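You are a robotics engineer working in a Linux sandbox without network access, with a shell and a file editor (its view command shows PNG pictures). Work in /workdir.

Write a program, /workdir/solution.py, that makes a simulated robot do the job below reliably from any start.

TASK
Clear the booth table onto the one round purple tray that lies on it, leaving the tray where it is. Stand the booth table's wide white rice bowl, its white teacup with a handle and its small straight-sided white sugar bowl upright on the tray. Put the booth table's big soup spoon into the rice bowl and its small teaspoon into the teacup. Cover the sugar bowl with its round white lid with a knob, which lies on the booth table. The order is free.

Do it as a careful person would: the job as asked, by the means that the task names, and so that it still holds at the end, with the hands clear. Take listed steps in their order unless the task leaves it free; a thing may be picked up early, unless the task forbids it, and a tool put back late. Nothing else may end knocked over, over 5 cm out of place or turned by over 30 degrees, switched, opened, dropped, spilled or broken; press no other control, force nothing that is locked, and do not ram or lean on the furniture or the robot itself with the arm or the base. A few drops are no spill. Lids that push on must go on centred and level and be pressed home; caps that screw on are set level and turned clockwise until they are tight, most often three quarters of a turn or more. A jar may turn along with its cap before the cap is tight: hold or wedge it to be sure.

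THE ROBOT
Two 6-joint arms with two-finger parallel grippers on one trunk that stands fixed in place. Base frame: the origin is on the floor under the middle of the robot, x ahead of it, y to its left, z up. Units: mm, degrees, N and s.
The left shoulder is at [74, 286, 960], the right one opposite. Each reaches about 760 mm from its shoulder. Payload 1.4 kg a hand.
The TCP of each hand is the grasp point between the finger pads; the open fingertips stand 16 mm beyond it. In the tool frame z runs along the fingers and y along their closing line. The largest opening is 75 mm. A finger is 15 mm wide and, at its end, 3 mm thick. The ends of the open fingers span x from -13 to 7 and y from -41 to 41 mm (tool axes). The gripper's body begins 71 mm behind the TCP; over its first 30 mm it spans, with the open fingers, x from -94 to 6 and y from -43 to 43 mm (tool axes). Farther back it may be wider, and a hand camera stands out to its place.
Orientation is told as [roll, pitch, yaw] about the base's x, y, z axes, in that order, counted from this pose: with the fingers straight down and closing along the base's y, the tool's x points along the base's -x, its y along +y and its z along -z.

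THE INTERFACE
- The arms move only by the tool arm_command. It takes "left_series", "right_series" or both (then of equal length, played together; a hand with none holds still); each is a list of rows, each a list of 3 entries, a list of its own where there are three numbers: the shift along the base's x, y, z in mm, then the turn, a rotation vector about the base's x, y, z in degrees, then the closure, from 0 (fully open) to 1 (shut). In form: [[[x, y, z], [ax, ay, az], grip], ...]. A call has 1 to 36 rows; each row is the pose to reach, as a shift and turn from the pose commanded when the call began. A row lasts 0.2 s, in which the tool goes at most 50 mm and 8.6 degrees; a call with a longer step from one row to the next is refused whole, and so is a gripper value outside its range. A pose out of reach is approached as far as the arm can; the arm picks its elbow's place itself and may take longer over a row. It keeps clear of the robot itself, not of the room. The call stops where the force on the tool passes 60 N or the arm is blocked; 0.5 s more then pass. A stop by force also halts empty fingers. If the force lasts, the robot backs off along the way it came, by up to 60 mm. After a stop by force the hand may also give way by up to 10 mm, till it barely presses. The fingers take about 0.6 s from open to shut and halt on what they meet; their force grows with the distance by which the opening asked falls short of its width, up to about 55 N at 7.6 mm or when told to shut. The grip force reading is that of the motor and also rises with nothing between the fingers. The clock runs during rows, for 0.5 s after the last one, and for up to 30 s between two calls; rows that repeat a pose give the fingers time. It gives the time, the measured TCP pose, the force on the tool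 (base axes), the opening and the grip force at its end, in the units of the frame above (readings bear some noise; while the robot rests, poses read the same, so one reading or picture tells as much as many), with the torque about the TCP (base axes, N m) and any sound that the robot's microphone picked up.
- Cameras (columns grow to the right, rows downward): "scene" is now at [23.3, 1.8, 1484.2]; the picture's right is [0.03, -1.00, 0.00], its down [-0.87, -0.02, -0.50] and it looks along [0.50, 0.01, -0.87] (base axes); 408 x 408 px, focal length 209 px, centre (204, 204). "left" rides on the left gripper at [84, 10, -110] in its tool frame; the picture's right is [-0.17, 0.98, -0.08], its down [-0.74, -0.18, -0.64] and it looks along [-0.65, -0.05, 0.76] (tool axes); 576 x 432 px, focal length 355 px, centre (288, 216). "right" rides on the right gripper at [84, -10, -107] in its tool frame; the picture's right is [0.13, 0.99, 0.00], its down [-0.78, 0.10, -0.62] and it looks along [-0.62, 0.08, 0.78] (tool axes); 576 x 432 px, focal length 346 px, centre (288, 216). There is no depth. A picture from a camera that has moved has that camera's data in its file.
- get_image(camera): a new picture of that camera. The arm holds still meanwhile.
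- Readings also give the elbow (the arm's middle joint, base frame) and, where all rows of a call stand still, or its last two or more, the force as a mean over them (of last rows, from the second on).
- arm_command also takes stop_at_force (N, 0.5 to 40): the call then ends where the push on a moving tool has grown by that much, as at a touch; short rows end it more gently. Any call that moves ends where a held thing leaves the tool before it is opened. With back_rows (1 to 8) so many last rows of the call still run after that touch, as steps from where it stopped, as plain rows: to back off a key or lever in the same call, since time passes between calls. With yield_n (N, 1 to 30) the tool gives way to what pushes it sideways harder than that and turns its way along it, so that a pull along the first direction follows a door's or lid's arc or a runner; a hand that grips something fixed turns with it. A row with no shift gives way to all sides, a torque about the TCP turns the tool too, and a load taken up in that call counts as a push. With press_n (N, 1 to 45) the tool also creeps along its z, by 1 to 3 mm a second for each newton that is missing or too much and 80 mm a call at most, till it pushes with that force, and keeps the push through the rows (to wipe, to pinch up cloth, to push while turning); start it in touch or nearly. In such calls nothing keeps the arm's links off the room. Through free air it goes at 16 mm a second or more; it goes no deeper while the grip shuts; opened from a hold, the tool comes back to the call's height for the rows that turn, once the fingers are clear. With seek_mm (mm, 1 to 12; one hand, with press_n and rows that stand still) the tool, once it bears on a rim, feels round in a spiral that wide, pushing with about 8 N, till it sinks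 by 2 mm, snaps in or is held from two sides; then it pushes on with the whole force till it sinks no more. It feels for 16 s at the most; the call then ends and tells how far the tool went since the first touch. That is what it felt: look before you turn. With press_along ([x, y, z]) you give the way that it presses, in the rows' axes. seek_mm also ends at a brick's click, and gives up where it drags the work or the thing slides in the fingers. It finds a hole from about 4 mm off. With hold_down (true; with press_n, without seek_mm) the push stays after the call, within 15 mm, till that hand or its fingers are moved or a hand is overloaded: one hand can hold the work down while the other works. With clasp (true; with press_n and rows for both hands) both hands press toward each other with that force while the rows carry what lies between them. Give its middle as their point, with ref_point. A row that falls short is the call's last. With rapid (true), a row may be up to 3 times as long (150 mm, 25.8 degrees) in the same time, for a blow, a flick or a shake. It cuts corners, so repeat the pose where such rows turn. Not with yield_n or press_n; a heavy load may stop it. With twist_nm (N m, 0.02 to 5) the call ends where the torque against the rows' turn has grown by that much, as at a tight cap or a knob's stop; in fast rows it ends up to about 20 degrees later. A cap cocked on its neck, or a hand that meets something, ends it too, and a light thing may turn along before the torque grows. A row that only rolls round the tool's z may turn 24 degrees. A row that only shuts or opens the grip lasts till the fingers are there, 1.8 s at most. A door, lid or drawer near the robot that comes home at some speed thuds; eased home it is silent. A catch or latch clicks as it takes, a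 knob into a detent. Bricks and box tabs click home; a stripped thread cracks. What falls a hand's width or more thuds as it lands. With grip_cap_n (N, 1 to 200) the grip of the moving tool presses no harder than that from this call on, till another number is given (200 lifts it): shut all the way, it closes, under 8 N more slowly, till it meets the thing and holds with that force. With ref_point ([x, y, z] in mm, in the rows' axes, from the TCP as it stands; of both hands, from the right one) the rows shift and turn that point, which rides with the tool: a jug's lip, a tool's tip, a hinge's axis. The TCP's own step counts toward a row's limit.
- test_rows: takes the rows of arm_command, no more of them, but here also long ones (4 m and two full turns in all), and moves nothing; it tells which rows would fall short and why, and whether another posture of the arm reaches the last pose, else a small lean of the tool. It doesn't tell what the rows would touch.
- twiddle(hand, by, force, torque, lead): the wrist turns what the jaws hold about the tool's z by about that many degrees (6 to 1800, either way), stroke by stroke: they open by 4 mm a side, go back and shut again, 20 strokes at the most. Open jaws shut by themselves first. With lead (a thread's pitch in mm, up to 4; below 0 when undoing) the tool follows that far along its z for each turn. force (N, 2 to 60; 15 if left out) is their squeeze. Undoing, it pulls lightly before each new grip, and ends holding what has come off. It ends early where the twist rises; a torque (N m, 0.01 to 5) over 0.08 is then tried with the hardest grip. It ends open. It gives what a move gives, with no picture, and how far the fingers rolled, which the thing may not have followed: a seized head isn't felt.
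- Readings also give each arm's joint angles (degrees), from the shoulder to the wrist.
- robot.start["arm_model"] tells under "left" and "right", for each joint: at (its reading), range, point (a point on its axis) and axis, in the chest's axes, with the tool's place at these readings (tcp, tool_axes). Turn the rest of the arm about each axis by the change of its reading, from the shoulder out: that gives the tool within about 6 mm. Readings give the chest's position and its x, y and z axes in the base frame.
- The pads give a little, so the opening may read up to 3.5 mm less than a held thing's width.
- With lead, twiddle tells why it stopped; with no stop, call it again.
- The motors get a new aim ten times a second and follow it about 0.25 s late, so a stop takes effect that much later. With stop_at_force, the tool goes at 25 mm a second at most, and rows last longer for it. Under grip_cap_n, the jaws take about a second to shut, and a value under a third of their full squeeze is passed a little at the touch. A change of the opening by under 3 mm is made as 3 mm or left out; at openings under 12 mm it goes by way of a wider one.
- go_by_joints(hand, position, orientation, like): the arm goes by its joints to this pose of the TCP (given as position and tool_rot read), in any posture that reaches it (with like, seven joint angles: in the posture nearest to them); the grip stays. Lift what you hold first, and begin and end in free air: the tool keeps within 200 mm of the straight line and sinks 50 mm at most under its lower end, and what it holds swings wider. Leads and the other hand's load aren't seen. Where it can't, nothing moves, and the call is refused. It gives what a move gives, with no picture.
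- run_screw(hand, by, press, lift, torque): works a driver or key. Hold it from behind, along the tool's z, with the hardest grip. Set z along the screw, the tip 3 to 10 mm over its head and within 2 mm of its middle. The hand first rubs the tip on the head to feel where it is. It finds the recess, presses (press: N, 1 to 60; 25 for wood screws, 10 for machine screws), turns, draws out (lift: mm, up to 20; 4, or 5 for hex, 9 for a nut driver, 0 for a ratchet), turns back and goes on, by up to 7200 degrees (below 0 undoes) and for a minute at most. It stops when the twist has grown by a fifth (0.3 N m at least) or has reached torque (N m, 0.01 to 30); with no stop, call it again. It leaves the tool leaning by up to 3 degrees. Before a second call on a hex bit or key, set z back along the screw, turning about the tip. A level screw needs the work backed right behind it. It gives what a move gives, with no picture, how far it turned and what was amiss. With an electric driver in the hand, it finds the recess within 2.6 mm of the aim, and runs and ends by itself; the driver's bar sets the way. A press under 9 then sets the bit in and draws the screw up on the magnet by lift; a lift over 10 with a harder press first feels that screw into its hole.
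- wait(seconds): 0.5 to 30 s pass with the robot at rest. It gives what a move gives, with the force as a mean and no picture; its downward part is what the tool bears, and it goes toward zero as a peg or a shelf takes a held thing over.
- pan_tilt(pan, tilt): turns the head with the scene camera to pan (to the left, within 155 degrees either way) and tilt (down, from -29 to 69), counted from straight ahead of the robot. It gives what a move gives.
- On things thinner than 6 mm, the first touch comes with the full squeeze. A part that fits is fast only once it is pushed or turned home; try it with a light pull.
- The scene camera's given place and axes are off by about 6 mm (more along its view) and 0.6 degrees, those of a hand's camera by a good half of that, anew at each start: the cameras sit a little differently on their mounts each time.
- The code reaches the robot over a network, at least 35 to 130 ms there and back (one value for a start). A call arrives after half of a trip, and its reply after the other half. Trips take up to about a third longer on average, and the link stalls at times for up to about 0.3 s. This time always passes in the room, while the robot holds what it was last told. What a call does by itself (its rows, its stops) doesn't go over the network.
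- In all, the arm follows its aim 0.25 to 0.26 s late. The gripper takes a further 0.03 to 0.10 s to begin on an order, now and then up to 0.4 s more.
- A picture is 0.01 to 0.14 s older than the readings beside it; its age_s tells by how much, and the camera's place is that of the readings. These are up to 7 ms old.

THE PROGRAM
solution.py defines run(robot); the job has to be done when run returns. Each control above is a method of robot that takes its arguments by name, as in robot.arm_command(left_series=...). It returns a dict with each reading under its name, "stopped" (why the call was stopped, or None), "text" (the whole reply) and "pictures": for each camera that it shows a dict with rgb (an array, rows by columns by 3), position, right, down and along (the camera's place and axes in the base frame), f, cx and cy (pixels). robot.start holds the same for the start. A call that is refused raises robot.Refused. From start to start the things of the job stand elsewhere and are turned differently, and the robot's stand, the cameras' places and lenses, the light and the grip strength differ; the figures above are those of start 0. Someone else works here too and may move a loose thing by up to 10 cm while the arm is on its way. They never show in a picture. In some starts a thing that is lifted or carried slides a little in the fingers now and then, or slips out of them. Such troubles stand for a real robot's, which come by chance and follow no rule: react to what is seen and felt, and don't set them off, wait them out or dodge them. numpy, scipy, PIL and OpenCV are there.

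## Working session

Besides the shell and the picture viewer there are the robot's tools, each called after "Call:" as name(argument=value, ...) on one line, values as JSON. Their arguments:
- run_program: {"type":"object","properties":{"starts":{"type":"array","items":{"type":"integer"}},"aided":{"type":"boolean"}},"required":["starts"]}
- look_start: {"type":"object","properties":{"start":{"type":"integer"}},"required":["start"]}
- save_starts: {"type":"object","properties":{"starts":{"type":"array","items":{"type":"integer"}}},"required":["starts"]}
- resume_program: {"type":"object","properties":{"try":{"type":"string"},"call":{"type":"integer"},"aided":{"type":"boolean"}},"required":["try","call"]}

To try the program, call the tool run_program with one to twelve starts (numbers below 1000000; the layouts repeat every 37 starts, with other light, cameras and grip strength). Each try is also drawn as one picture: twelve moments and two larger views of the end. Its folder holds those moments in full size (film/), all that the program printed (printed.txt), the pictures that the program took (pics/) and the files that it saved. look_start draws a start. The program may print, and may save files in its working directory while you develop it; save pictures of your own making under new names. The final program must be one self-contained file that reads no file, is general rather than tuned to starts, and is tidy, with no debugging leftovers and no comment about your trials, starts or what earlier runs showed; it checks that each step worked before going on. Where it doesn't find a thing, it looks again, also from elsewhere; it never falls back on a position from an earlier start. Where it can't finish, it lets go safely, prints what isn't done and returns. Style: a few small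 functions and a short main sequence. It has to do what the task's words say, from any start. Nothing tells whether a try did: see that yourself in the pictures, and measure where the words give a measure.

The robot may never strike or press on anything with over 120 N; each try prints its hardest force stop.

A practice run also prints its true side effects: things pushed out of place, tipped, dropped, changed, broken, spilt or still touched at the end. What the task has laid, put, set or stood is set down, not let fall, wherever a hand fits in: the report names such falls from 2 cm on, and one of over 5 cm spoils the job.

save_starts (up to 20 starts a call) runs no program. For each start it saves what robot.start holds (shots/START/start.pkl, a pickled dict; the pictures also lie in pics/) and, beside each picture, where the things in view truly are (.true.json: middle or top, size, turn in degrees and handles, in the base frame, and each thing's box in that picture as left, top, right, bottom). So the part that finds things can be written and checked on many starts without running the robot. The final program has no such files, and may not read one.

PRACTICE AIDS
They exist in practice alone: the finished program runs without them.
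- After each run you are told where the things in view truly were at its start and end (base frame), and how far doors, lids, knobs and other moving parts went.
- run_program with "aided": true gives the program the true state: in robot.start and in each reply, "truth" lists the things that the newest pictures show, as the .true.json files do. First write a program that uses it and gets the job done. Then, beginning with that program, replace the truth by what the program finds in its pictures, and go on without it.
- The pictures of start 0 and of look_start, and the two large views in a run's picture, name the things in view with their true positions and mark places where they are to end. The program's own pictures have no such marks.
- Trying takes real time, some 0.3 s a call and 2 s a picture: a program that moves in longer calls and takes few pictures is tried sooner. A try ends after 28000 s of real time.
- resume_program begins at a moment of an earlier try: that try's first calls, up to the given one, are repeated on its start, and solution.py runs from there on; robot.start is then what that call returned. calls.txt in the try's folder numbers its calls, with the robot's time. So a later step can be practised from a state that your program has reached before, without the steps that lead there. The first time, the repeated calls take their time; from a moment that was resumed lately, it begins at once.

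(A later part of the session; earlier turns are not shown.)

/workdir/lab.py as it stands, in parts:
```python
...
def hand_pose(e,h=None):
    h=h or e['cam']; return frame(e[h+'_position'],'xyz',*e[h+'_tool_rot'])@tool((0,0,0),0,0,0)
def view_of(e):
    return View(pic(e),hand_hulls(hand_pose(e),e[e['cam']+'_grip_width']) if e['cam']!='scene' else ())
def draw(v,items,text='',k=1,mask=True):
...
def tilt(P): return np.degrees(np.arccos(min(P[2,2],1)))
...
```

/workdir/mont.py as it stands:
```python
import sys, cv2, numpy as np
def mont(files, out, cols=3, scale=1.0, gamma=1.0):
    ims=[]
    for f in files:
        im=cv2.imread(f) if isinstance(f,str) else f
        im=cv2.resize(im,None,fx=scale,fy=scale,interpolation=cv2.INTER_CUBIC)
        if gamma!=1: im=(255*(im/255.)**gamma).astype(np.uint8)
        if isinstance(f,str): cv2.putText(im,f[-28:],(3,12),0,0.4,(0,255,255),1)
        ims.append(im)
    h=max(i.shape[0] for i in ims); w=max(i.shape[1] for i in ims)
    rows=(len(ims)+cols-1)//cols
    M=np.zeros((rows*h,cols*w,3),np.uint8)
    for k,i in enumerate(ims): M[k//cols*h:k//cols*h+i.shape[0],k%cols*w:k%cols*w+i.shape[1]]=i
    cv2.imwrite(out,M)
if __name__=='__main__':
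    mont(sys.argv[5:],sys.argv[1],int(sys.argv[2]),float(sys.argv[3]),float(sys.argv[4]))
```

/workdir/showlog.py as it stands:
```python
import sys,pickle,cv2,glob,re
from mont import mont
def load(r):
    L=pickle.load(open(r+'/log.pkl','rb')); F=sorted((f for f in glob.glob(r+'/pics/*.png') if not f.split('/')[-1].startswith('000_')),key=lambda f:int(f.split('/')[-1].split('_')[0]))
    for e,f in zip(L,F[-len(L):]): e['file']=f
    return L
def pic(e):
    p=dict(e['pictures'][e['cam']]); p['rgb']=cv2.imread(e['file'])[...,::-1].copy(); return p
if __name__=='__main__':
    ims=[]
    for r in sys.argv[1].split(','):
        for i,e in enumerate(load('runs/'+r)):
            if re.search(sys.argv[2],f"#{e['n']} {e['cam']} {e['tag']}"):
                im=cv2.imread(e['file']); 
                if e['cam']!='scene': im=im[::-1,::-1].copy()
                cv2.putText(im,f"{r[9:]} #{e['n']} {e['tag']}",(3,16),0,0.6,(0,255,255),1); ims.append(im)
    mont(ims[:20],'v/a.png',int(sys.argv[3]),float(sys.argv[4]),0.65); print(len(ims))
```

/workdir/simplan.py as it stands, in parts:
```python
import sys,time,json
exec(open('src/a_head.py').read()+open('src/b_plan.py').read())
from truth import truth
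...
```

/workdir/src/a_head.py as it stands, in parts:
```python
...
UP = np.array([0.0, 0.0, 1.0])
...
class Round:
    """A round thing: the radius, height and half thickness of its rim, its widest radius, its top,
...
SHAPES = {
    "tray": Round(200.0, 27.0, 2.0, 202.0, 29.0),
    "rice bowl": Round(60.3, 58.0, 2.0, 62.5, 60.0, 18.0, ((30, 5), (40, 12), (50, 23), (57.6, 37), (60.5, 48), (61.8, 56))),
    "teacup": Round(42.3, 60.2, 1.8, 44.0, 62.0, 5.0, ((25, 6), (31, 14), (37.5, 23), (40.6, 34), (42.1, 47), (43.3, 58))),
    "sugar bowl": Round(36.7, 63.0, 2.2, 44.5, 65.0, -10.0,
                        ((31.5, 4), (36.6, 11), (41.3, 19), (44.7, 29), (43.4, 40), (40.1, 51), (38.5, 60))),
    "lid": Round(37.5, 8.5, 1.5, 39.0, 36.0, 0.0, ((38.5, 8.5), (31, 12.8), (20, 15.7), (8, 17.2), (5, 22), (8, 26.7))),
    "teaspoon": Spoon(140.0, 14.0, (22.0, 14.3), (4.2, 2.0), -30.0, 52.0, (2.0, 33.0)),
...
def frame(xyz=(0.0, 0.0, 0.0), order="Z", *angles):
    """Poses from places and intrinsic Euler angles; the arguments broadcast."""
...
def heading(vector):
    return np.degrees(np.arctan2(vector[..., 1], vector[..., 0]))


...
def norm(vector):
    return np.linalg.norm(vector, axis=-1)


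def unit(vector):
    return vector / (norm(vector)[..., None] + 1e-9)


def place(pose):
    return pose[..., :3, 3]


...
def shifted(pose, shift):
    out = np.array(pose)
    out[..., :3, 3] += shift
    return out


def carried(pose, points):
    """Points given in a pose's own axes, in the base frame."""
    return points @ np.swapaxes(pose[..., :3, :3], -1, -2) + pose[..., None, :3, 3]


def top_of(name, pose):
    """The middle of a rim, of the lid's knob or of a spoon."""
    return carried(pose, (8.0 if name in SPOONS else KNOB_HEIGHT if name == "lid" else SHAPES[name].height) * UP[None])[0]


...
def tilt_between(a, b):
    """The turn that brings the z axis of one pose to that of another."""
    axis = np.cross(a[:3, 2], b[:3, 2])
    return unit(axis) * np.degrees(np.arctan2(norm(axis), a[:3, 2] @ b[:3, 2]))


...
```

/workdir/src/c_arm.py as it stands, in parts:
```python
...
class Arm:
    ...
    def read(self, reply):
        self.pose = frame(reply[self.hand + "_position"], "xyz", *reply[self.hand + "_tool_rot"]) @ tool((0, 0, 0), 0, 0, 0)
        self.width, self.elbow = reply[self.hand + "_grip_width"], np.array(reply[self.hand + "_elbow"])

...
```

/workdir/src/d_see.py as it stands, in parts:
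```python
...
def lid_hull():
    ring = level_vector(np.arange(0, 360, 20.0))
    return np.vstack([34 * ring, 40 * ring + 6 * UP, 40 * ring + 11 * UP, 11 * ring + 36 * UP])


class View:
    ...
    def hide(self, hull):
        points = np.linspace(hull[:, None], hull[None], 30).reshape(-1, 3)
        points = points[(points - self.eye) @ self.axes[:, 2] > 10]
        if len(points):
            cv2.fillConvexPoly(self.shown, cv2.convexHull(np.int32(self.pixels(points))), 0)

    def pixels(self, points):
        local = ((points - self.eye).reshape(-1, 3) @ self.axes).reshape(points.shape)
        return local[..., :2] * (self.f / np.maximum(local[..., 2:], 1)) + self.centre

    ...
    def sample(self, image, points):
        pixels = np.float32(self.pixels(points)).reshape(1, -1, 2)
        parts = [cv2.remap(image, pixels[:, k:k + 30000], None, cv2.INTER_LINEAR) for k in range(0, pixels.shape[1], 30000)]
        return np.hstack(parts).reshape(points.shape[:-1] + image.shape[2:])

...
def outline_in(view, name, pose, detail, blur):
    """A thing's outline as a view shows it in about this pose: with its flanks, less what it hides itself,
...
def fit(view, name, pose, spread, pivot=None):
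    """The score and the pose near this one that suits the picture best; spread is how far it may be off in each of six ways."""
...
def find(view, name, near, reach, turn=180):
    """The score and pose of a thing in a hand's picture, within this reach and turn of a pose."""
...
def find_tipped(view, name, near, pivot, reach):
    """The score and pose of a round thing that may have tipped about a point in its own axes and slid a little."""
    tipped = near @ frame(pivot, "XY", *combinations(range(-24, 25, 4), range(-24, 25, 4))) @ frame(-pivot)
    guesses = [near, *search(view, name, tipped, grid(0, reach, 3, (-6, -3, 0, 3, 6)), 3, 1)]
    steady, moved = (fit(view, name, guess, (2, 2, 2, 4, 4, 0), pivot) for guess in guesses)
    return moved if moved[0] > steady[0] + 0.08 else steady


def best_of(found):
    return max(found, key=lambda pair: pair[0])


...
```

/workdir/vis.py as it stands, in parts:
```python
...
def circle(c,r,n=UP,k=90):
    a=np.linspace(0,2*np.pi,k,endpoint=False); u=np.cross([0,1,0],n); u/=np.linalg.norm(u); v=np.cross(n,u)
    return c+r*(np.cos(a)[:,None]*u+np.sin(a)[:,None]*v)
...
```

View /workdir/v/a.png

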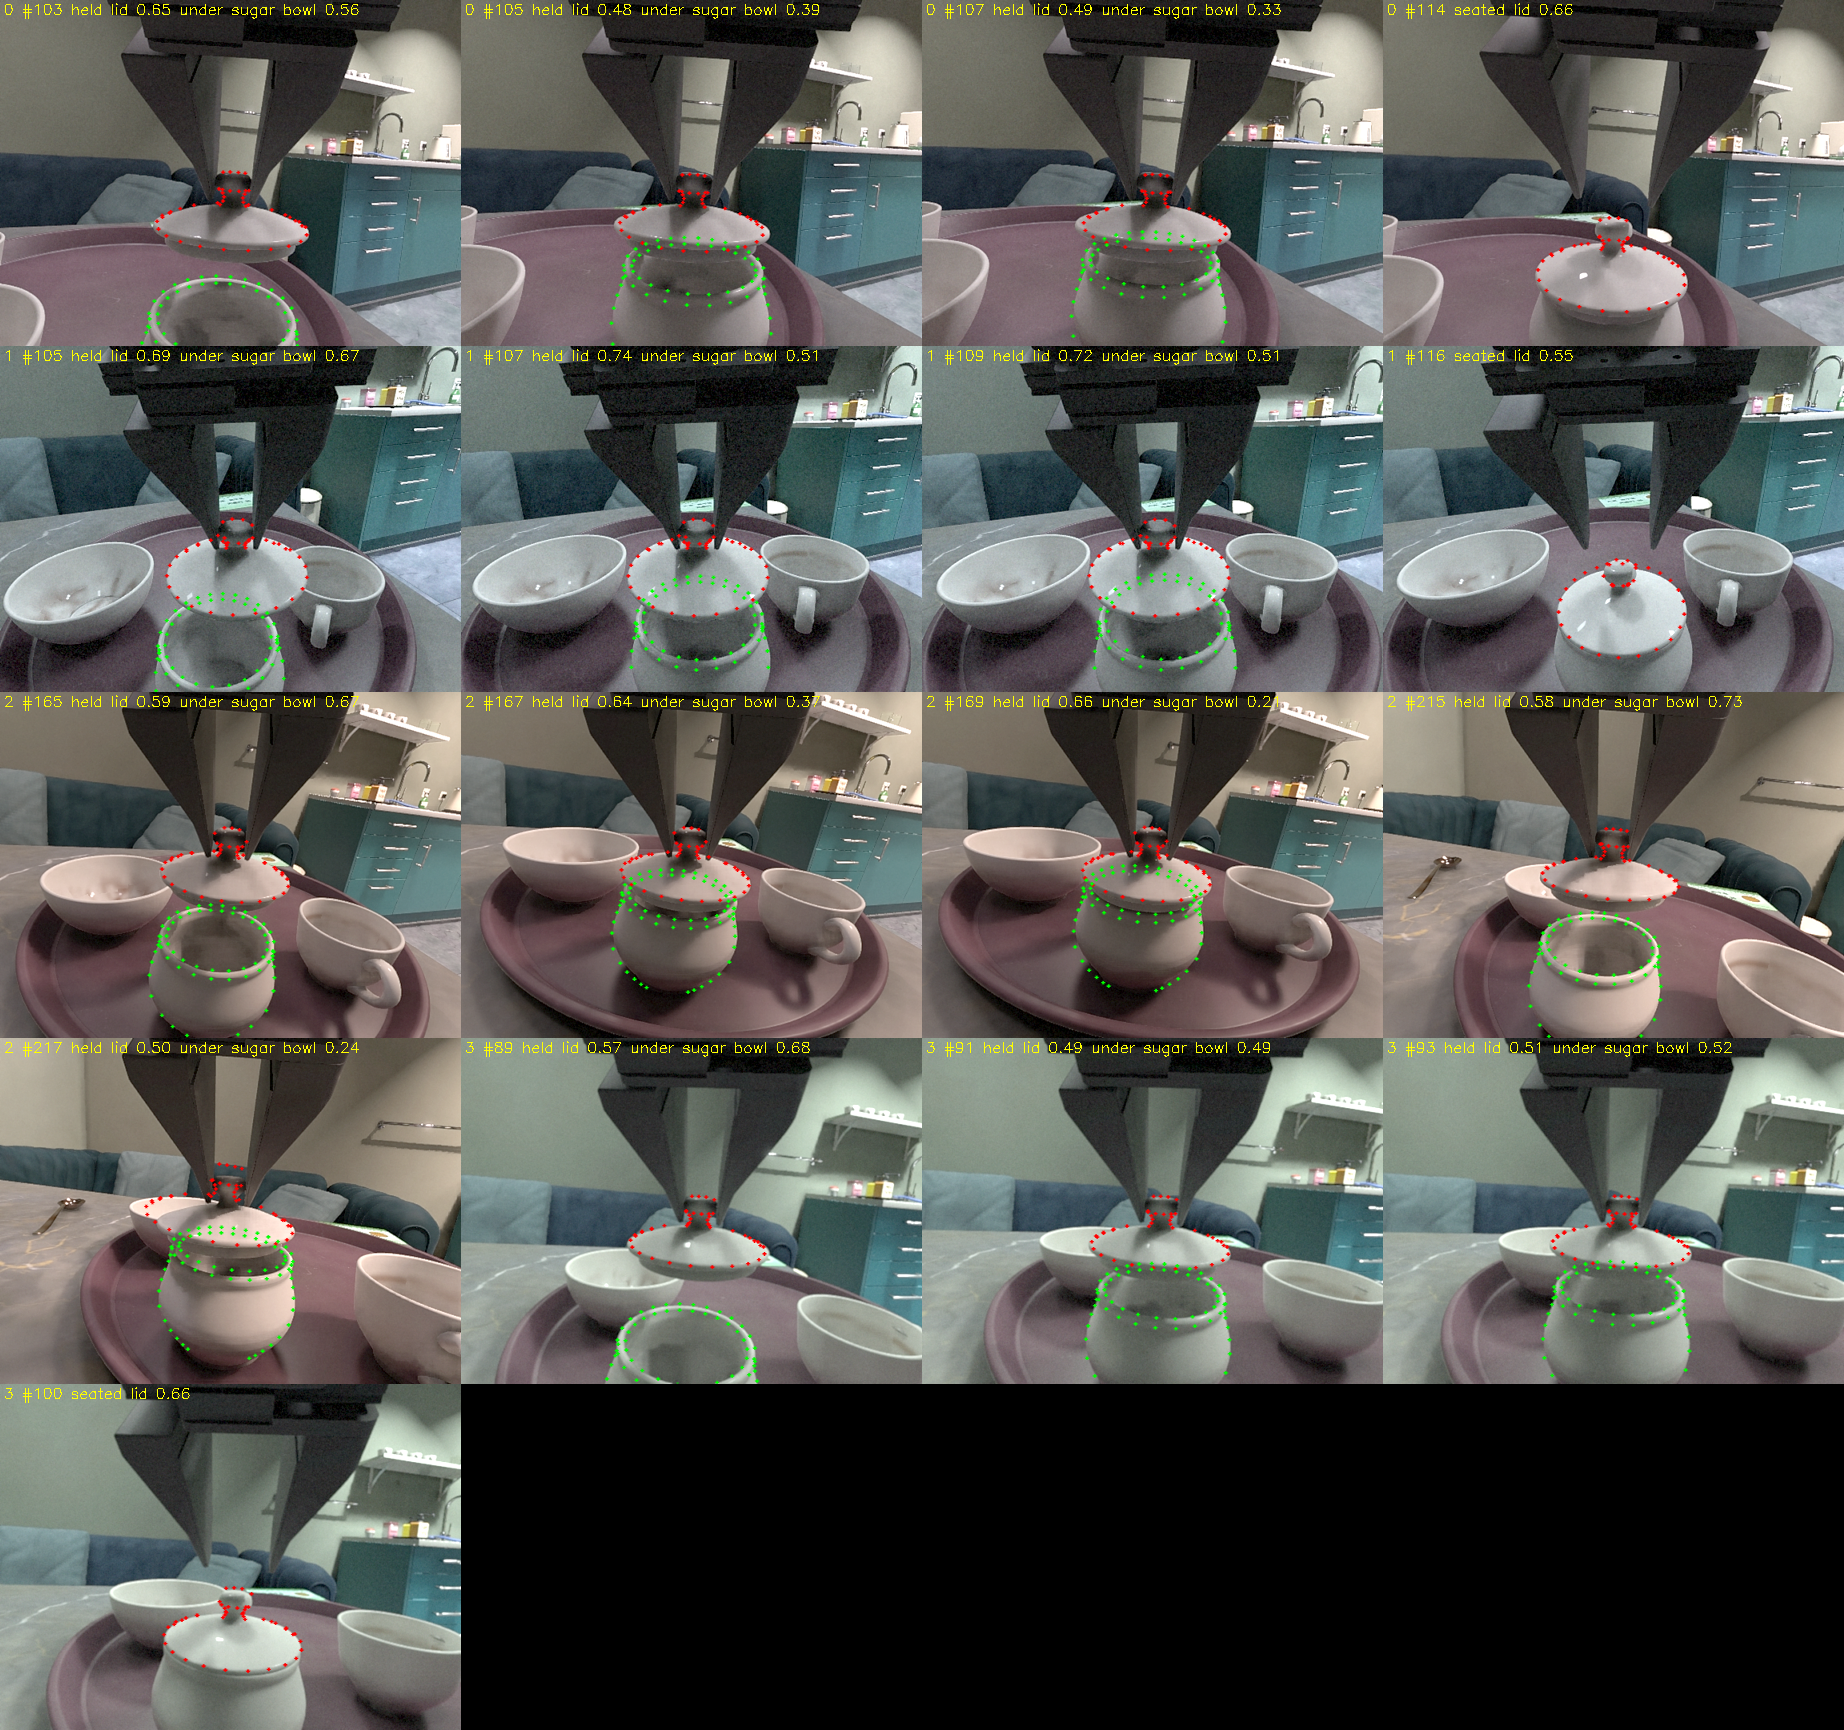

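```bash
cd /workdir && cat > t_lid.py <<'EOF'
from lab import *
ims=[]
for r in sorted(sum([glob.glob('runs/'+g) for g in sys.argv[1].split(',')],[])):
    bowl=None
    for e in load(r):
        F={w:(n,P,s) for n,P,s,w in e['found']}
        if 'under' not in F and 'seated' not in F: continue
        v=view_of(e); T=hand_pose(e); tl,tb=e['T']['lid'],e['T']['sugar bowl']; d=np.array(tl['centre'])-tb['centre']
        if 'under' in F:
            s1,lid=find_tipped(v,'lid',F['held'][1],31*UP,6)
            v.hide(carried(lid,lid_hull()))
            s2,bowl=find(v,'sugar bowl',F['under'][1],9)
            rel=carried(np.linalg.inv(bowl)@lid,18*UP[None])[0]-32.5*UP
            print(r[5:],e['n'],'lid %.2f'%s1,carried(np.linalg.inv(T)@lid,8.5*UP[None])[0],'bowl %.2f'%s2,top_of('sugar bowl',bowl),tilt_between(np.eye(4),bowl)[:2],'rel',frame((0,0,0),'Z',heading(bowl[:3,0]))[:3,:3]@rel,'true',d)
            ims.append(draw(v,[('lid',lid,(0,0,255)),('sugar bowl',bowl,(0,255,0))],'%s %d'%(r[9:],e['n']),0.8,False))
        else:
            s1,lid=find_tipped(v,'lid',bowl@frame(58*UP),8.5*UP,15)
            v.hide(carried(lid,lid_hull()))
            s2,b2=fit(v,'sugar bowl',bowl,(2,2,1,0.3,0.3,0))
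            for b in (bowl,b2):
                rel=np.linalg.inv(b)@lid; c=carried(rel,8.5*UP[None])[0]
                print(r[5:],e['n'],'SEATED %.2f %.2f'%(s1,s2),c,'tilt %.1f'%tilt(rel),'high %.1f'%(c[2]-66.5+37*np.sin(np.radians(tilt(rel)))),'true',d,tl['tilt'])
            ims.append(draw(v,[('lid',lid,(0,0,255)),('sugar bowl',b2,(0,255,0))],'%s %d'%(r[9:],e['n']),0.8,False))
mont(ims[:24],'v/a.png',4)
EOF
python3 t_lid.py '013_*'
```

```text
013_start0 103 lid 0.57 [10.5 -3.4 29.4] bowl 0.50 [ 699.8 -172.3  829.9] [-0.7 -4.6] rel [ 9.3 -1.4 88.3] true [-2. -2. 91.]
013_start0 105 lid 0.50 [10.9 -0.2 31. ] bowl 0.47 [ 699.7 -174.2  831.3] [ 0.1 -6. ] rel [-1.5  2.  63.7] true [-12.  -2.  67.]
013_start0 107 lid 0.55 [11.6 -0.2 30.1] bowl 0.44 [ 698.6 -173.8  831.3] [-0.5 -7.7] rel [-4.4 -2.  62. ] true [-16.  -5.  65.]
013_start0 114 SEATED 0.69 0.24 [ -3.5 -10.1  72.5] tilt 4.7 high 9.0 true [-14.  -6.  50.] 0
013_start0 114 SEATED 0.69 0.24 [ -3.  -10.2  72.6] tilt 4.9 high 9.2 true [-14.  -6.  50.] 0
013_start1 105 lid 0.65 [ 9.7 -1.3 28.2] bowl 0.64 [ 619.6 -179.9  825.8] [ 1.1 -2.5] rel [  5.  -11.6  93.9] true [  3. -12.  97.]
013_start1 107 lid 0.75 [ 9.2 -0.4 29.5] bowl 0.55 [ 619.3 -179.4  827.3] [ 1.6 -3.4] rel [ 0.6  0.5 72.7] true [-3. -1. 76.]
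013_start1 109 lid 0.73 [10.  -1.2 28.8] bowl 0.56 [ 619.2 -182.6  825.9] [ 1.9 -3.3] rel [ 1.4  2.6 70.5] true [-1.  1. 73.]
013_start1 116 SEATED 0.55 0.22 [ 3.4  1.  64. ] tilt 1.6 high -1.4 true [-1.  0. 44.] 0
013_start1 116 SEATED 0.55 0.22 [-1.   2.7 64.7] tilt 1.5 high -0.8 true [-1.  0. 44.] 0
013_start2 165 lid 0.50 [ 5.1  4.2 30.2] bowl 0.65 [ 641.1 -133.2  826.5] [ 4.  -1.4] rel [ 4.2  2.7 84.4] true [-4. -1. 89.]
013_start2 167 lid 0.66 [ 5.5  1.9 26.6] bowl 0.51 [ 641.3 -134.5  828.6] [ 3.3 -4.6] rel [-6.7 -4.7 59.4] true [-14.  -6.  61.]
013_start2 169 lid 0.65 [ 6.3  2.2 26.5] bowl 0.43 [ 644.2 -136.4  827.7] [3.6 2.3] rel [-11.2  -2.7  52.2] true [-12.  -4.  54.]
013_start2 215 lid 0.49 [11.  -0.4 23.2] bowl 0.67 [ 638.6 -136.4  827.5] [ 4.5 -0.6] rel [ 0.3 -3.2 87.5] true [-7. -8. 90.]
013_start2 217 lid 0.40 [19.7  7.3  2.8] bowl 0.50 [ 643.2 -140.6  828.2] [4.6 3.8] rel [-30.1 -10.3  67.8] true [-11.  -5.  63.]
013_start3 89 lid 0.67 [13.  -1.4 23.8] bowl 0.62 [626.4 -11.4 839.5] [ 3.  -2.4] rel [ 6.8  3.2 95.6] true [ 3.  2. 97.]
013_start3 91 lid 0.57 [11.7 -1.2 25.8] bowl 0.52 [627.4 -14.8 841.7] [ 4.1 -4. ] rel [-4.5  1.4 69.7] true [-11.  -2.  72.]
013_start3 93 lid 0.57 [12.1 -1.3 25.1] bowl 0.54 [627.5 -14.8 841.1] [ 4.1 -3.7] rel [-3.8 -0.8 68. ] true [-9. -3. 70.]
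013_start3 100 SEATED 0.66 0.36 [-0.8 -0.2 65.3] tilt 3.6 high 1.1 true [ 1.  0. 44.] 0
013_start3 100 SEATED 0.66 0.36 [ 2.6  1.5 64.8] tilt 3.7 high 0.7 true [ 1.  0. 44.] 0
```

```bash
cd /workdir && cat >> lab.py <<'EOF'
def zoom(v,items,text,k=3,half=(110,100)):
    im=draw(v,items,'',k,False); c=v.pixels(np.mean([top_of(n,P) for n,P,_ in items],0)[None])[0]
    c=(np.array(v.light.shape[::-1])-c)*k; im=cv2.copyMakeBorder(im,600,600,600,600,0); x,y=(c+600).astype(int)
    im=im[y-half[1]*k:y+half[1]*k,x-half[0]*k:x+half[0]*k].copy(); cv2.putText(im,text,(3,18),0,0.65,(0,255,255),2); return im
EOF
sed -i "s/ims.append(draw(v,\(.*\),0.8,False))/ims.append(zoom(v,\1))/; s/mont(ims\[:24\],'v\/a.png',4)/mont([ims[int(k)] for k in sys.argv[2].split(',')],'v\/a.png',3)/" t_lid.py; python3 t_lid.py '013_*' 0,2,3,5,7,9 >/dev/null
```

```text
(no output)
```

View /workdir/v/a.png

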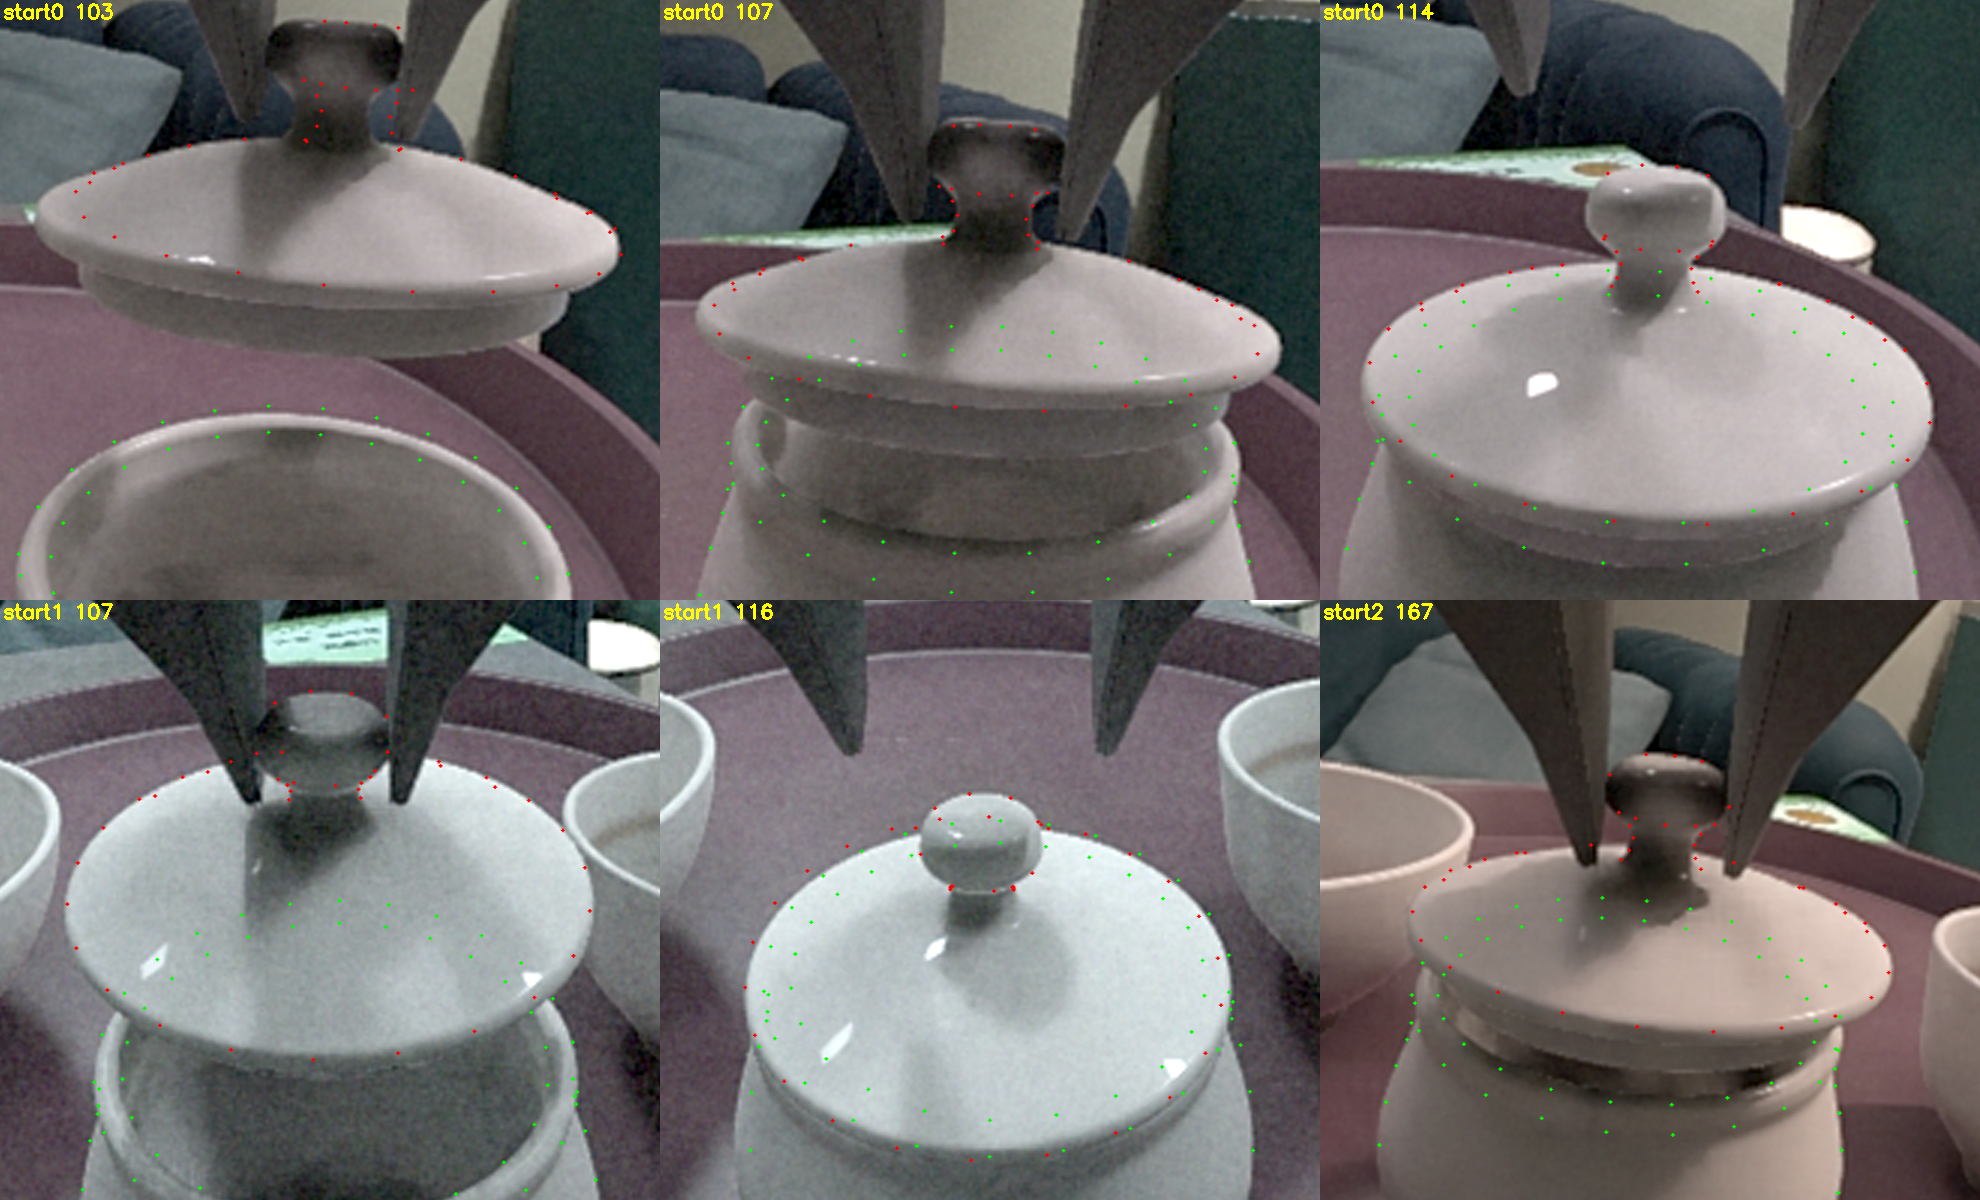

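```bash
cd /workdir && cat t_cal.py; python3 - <<'EOF'
import json,glob,collections
S=collections.defaultdict(collections.Counter)
for f in glob.glob('shots/*/pics/*scene.true.json')+glob.glob('shots/*/*scene.true.json'):
    d=json.load(open(f)); d=d if isinstance(d,list) else d.get('things',d)
    for t in d:
        if 'size' in t: S[t['name']][tuple(t['size'])]+=1
for k,v in S.items(): print(k,dict(v))
EOF
```

```text
from lab import *
import dataclasses
name=sys.argv[1]; C=[]
for r in sorted(glob.glob('runs/01[2-9]_*')):
    for e in load(r):
        for n,P,s,w in e['found']:
            if n==name and e['cam']!='scene' and s>0.44:
                v=view_of(e); d=v.eye-top_of(n,P)
                if norm(d)<230 and 0.1<unit(d)[2]<0.75:
                    for m,Q,_,_ in e['found']:
                        if m=='lid' and n!='lid': v.hide(carried(Q,lid_hull()))
                    C.append([v,P])
print(name,len(C)); C=C[::max(1,len(C)//16)]
for it in range(4):
    prof=np.array(SHAPES[name].profile,float); acc=np.zeros((len(prof),41)); D=np.linspace(-4,4,41)
    for c in C:
        v=c[0]
        if it: c[1]=fit(v,name,c[1],(1.5,1.5,1.5,1.5,1.5,0))[1]
        P=c[1]; o=outline_in(v,name,P,5,0); o=o[o[:,6]==0]
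        p=carried(P,o[:,:3]); rays=unit(p-v.eye); nrm=unit(np.cross(rays,o[:,3:6]@P[:3,:3].T))
        f=v.sample(v.edges(v.light,1.2,True),p+D[:,None,None]*nrm); al=np.abs((f[...,:3]*np.cross(nrm,rays)).sum(-1))
        u=np.interp(o[:,2],prof[:,1],range(len(prof)))
        for k in range(len(prof)): acc[k]+=al**2@np.maximum(1-np.abs(u-k)/0.8,0)
    off=np.where(acc.max(1)>1,D[acc.argmax(1)],0)
    t=unit(np.gradient(prof,axis=0)); print(off,acc.max(1))
    if name=='lid': off[[1,2]]=0; off=np.clip(off,-1,1)
    prof+=off[:,None]*np.column_stack([t[:,1],-t[:,0]])
    SHAPES[name]=dataclasses.replace(SHAPES[name],profile=tuple(map(tuple,prof.round(1).tolist())))
print(name,SHAPES[name].profile)
used rice bowl {(125.0, 123.0, 60.0): 33}
tray {(276.0, 276.0): 31}
used teacup {(112.0, 86.0, 62.0): 33}
sugar bowl {(89.0, 89.0, 65.0): 33}
sugar bowl lid {(78.0, 78.0, 36.0): 30}
used soup spoon {(177.0, 45.0, 18.0): 32}
teaspoon {(140.0, 29.0, 14.0): 31}
ordering sticker {(204.0, 98.0, 0.0): 18}
serving tray {(404.0, 404.0, 29.0): 1}
silk rose {(202.0, 202.0, 199.0): 3}
bud vase {(62.0, 62.0, 125.0): 3}
bamboo caddy {(326.0, 250.0, 40.0): 3}
```

```bash
cd /workdir && cat > t_cal2.py <<'EOF'
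from lab import *
import dataclasses
from scipy.optimize import least_squares
name=sys.argv[1]; C=[]
if name=='lid':
    SHAPES[name]=Round(37.0,8.7,2.0,39.0,36.0,0.0,((33,1),(33,5),(38.0,7),(39,8.7),(38,10.5),(31,13.2),(20,16),(8,17.7),(5,22),(8,26.7),(9.4,31),(8.8,34)))
for r in sorted(glob.glob('runs/01[23789]_*')):
    for e in load(r):
        for n,P,s,w in e['found']:
            if n==name and e['cam']!='scene' and s>0.47:
                v=view_of(e); d=v.eye-top_of(n,P)
                if norm(d)<230 and 0.1<unit(d)[2]:
                    for m,Q,_,_ in e['found']:
                        if m=='lid' and n!='lid': v.hide(carried(Q,lid_hull()))
                    C.append([v,P,r[5:]+' %d'%e['n']])
print(name,len(C)); C=C[::max(1,len(C)//20)]
K=22; img=np.zeros((int((SHAPES[name].top+6)*K),50*K,3),np.uint8); ims=[]
def px(r,z): return np.int32(np.column_stack([r*K,img.shape[0]-(z+3)*K])*16)
for v,P,tag in C:
    s,P=best_of(fit(v,name,Q,(2,2,2,2,2,0)) for Q in (P,shifted(P,3*unit(v.eye-place(P)))))
    o=outline_in(v,name,P,5,0); p=carried(P,o[:,:3]); rays=unit(p-v.eye); nrm=unit(np.cross(rays,o[:,3:6]@P[:3,:3].T)); p=p+o[:,6:7]*nrm
    D=np.linspace(-2,2,41); L=v.sample(cv2.GaussianBlur(v.rgb.mean(2),(0,0),0.8),p+D[:,None,None]*nrm); g=np.abs(np.gradient(L,axis=0))/L.mean(0); g=ndimage.gaussian_filter1d(g,2,axis=0)
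    ok=(g.max(0)>0.012)&(g.argmax(0)>1)&(g.argmax(0)<39)&(v.sample(v.shown,p)>0.9); q=p+D[g.argmax(0)][:,None]*nrm
    print(tag,'%.2f'%s,'el %.0f'%np.degrees(np.arcsin(unit(v.eye-place(P)-8*UP)[2])),'res %.2f'%np.median(np.abs(D[g.argmax(0)][ok])),ok.sum())
    for a,b in zip(q[ok],rays[ok]):
        l=carried(np.linalg.inv(P),a+np.linspace(-2.5,2.5,7)[:,None]*b); t=np.zeros_like(img[...,0]); 
        pts=px(norm(l[:,:2]),l[:,2]); x0,y0=np.maximum(pts.min(0)//16-2,0); x1,y1=pts.max(0)//16+3
        cv2.polylines(t,[pts],False,45,1,cv2.LINE_AA,4); img[y0:y1,x0:x1]=cv2.add(img[y0:y1,x0:x1],np.dstack([t[y0:y1,x0:x1]]*3)) if img[y0:y1,x0:x1].size else 0
    ims.append(zoom(v,[(name,P,(0,0,255))],tag,2))
sh=SHAPES[name]; pr=np.array(sh.profile,float); l=interpolate.pchip_interpolate(range(len(pr)),pr,np.linspace(0,len(pr)-1,100))
cv2.polylines(img,[px(*l.T)],False,(0,0,255),1,cv2.LINE_AA,4)
for r,z,w in [(sh.rim,sh.height,sh.lip)]+[(5.5,31,4.5)]*(name=='lid'): cv2.circle(img,tuple(px(np.array([r]),np.array([z]))[0].tolist()),int(w*K*16),(0,255,0),1,cv2.LINE_AA,4)
for k in range(0,70,5):
    for j in range(0,50,5): cv2.circle(img,tuple(px(np.array([j]),np.array([k]))[0].tolist()),30,(255,255,0),-1,cv2.LINE_AA,4)
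cv2.imwrite('v/b.png',img); mont(ims[:16],'v/a.png',4)
EOF
python3 t_cal2.py lid
```

```text
lid 36
012_start0 105 0.71 el 75 res 0.20 129
012_start0 107 0.74 el 73 res 0.10 134
012_start0 111 0.60 el 70 res 0.30 96
012_start0 113 0.65 el 76 res 0.40 115
012_start0 115 0.59 el 75 res 0.40 92
012_start1 94 0.74 el 47 res 0.20 197
012_start1 96 0.77 el 45 res 0.20 207
012_start1 100 0.65 el 38 res 0.30 151
012_start1 102 0.65 el 35 res 0.40 151
012_start1 104 0.70 el 35 res 0.30 153
012_start1 106 0.70 el 33 res 0.30 149
013_start0 96 0.66 el 28 res 0.20 181
013_start0 98 0.72 el 22 res 0.20 199
013_start0 107 0.57 el 15 res 0.30 147
013_start0 114 0.70 el 21 res 0.20 209
013_start1 98 0.75 el 43 res 0.20 197
013_start1 100 0.70 el 40 res 0.20 190
013_start1 105 0.68 el 32 res 0.30 155
013_start1 107 0.72 el 29 res 0.20 159
013_start1 109 0.70 el 29 res 0.40 161
013_start1 116 0.77 el 37 res 0.20 211
013_start2 158 0.70 el 33 res 0.30 193
013_start2 160 0.74 el 27 res 0.20 195
013_start2 165 0.51 el 20 res 0.50 120
013_start2 167 0.67 el 21 res 0.20 148
013_start2 169 0.68 el 19 res 0.20 159
013_start2 171 0.67 el 21 res 0.20 159
013_start2 191 0.73 el 27 res 0.30 194
013_start2 193 0.75 el 25 res 0.20 199
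013_start2 208 0.69 el 30 res 0.20 194
013_start2 210 0.70 el 25 res 0.20 193
013_start2 215 0.52 el 16 res 0.30 162
013_start2 219 0.63 el 16 res 0.20 176
013_start3 82 0.71 el 28 res 0.20 201
013_start3 84 0.68 el 21 res 0.25 194
013_start3 100 0.71 el 20 res 0.20 194/workdir/t_cal2.py:22: RuntimeWarning: invalid value encountered in divide
  D=np.linspace(-2,2,41); L=v.sample(cv2.GaussianBlur(v.rgb.mean(2),(0,0),0.8),p+D[:,None,None]*nrm); g=np.abs(np.gradient(L,axis=0))/L.mean(0); g=ndimage.gaussian_filter1d(g,2,axis=0)
```

View /workdir/v/b.png

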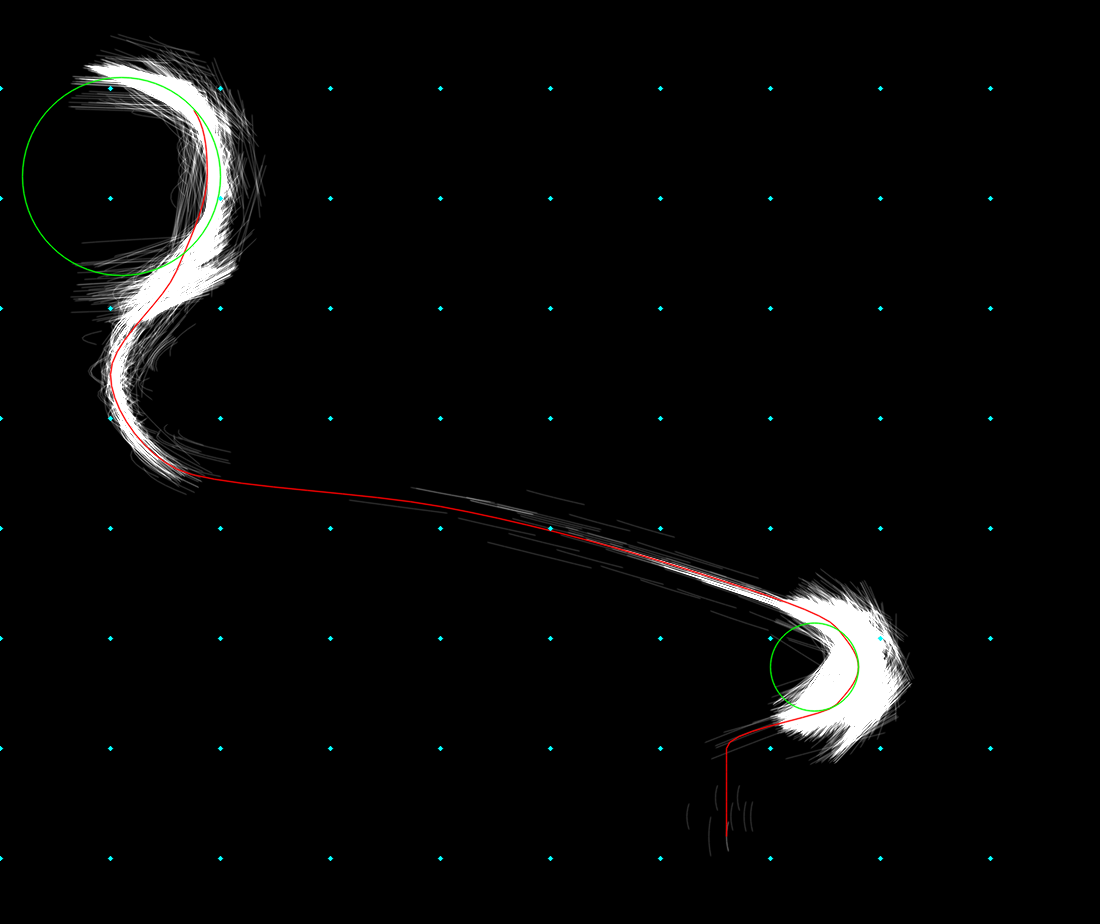

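```bash
cd /workdir && python3 - <<'EOF'
import re
s=open('src/a_head.py').read()
s=s.replace('''    "lid": Round(37.5, 8.5, 1.5, 39.0, 36.0, 0.0, ((38.5, 8.5), (31, 12.8), (20, 15.7), (8, 17.2), (5, 22), (8, 26.7))),''','''    "lid": Round(37.0, 8.7, 2.0, 39.0, 36.0, 0.0, ((33, 1), (33, 5), (38, 7), (39, 8.7), (38, 10.5), (31, 13.1),
                                                   (20, 16), (8, 17.7), (5.2, 22), (8.3, 26.3), (9.9, 31))),''')
open('src/a_head.py','w').write(s)
s=open('t_cal2.py').read()
s=s.replace("if name=='lid':\n    SHAPES","if 0:\n    SHAPES").replace("False,45,1","False,22,1").replace("K=22","K=18")
open('t_cal2.py','w').write(s)
EOF
python3 t_cal2.py "sugar bowl" 2>/dev/null
```

```text
sugar bowl 26
012_start0 20 0.52 el 45 res 0.50 244
012_start0 22 0.53 el 39 res 0.40 256
012_start1 19 0.56 el 49 res 0.50 264
012_start1 21 0.55 el 45 res 0.30 230
012_start1 27 0.40 el 42 res 0.40 142
012_start1 102 0.64 el 56 res 0.50 194
012_start1 104 0.53 el 52 res 0.30 156
013_start0 48 0.54 el 37 res 0.40 229
013_start0 50 0.56 el 30 res 0.30 244
013_start0 103 0.48 el 42 res 0.60 167
013_start1 12 0.56 el 49 res 0.40 226
013_start1 14 0.54 el 46 res 0.40 227
013_start1 105 0.65 el 55 res 0.40 197
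013_start1 107 0.55 el 49 res 0.40 180
013_start1 109 0.55 el 49 res 0.30 178
013_start2 12 0.60 el 45 res 0.50 282
013_start2 14 0.52 el 39 res 0.40 254
013_start2 19 0.38 el 35 res 0.40 121
013_start2 165 0.64 el 46 res 0.40 253
013_start2 215 0.66 el 43 res 0.40 238
013_start3 12 0.53 el 38 res 0.30 228
013_start3 14 0.46 el 33 res 0.40 258
013_start3 19 0.38 el 30 res 0.50 140
013_start3 89 0.64 el 43 res 0.55 218
013_start3 91 0.52 el 35 res 0.40 193
013_start3 93 0.54 el 35 res 0.30 185
```

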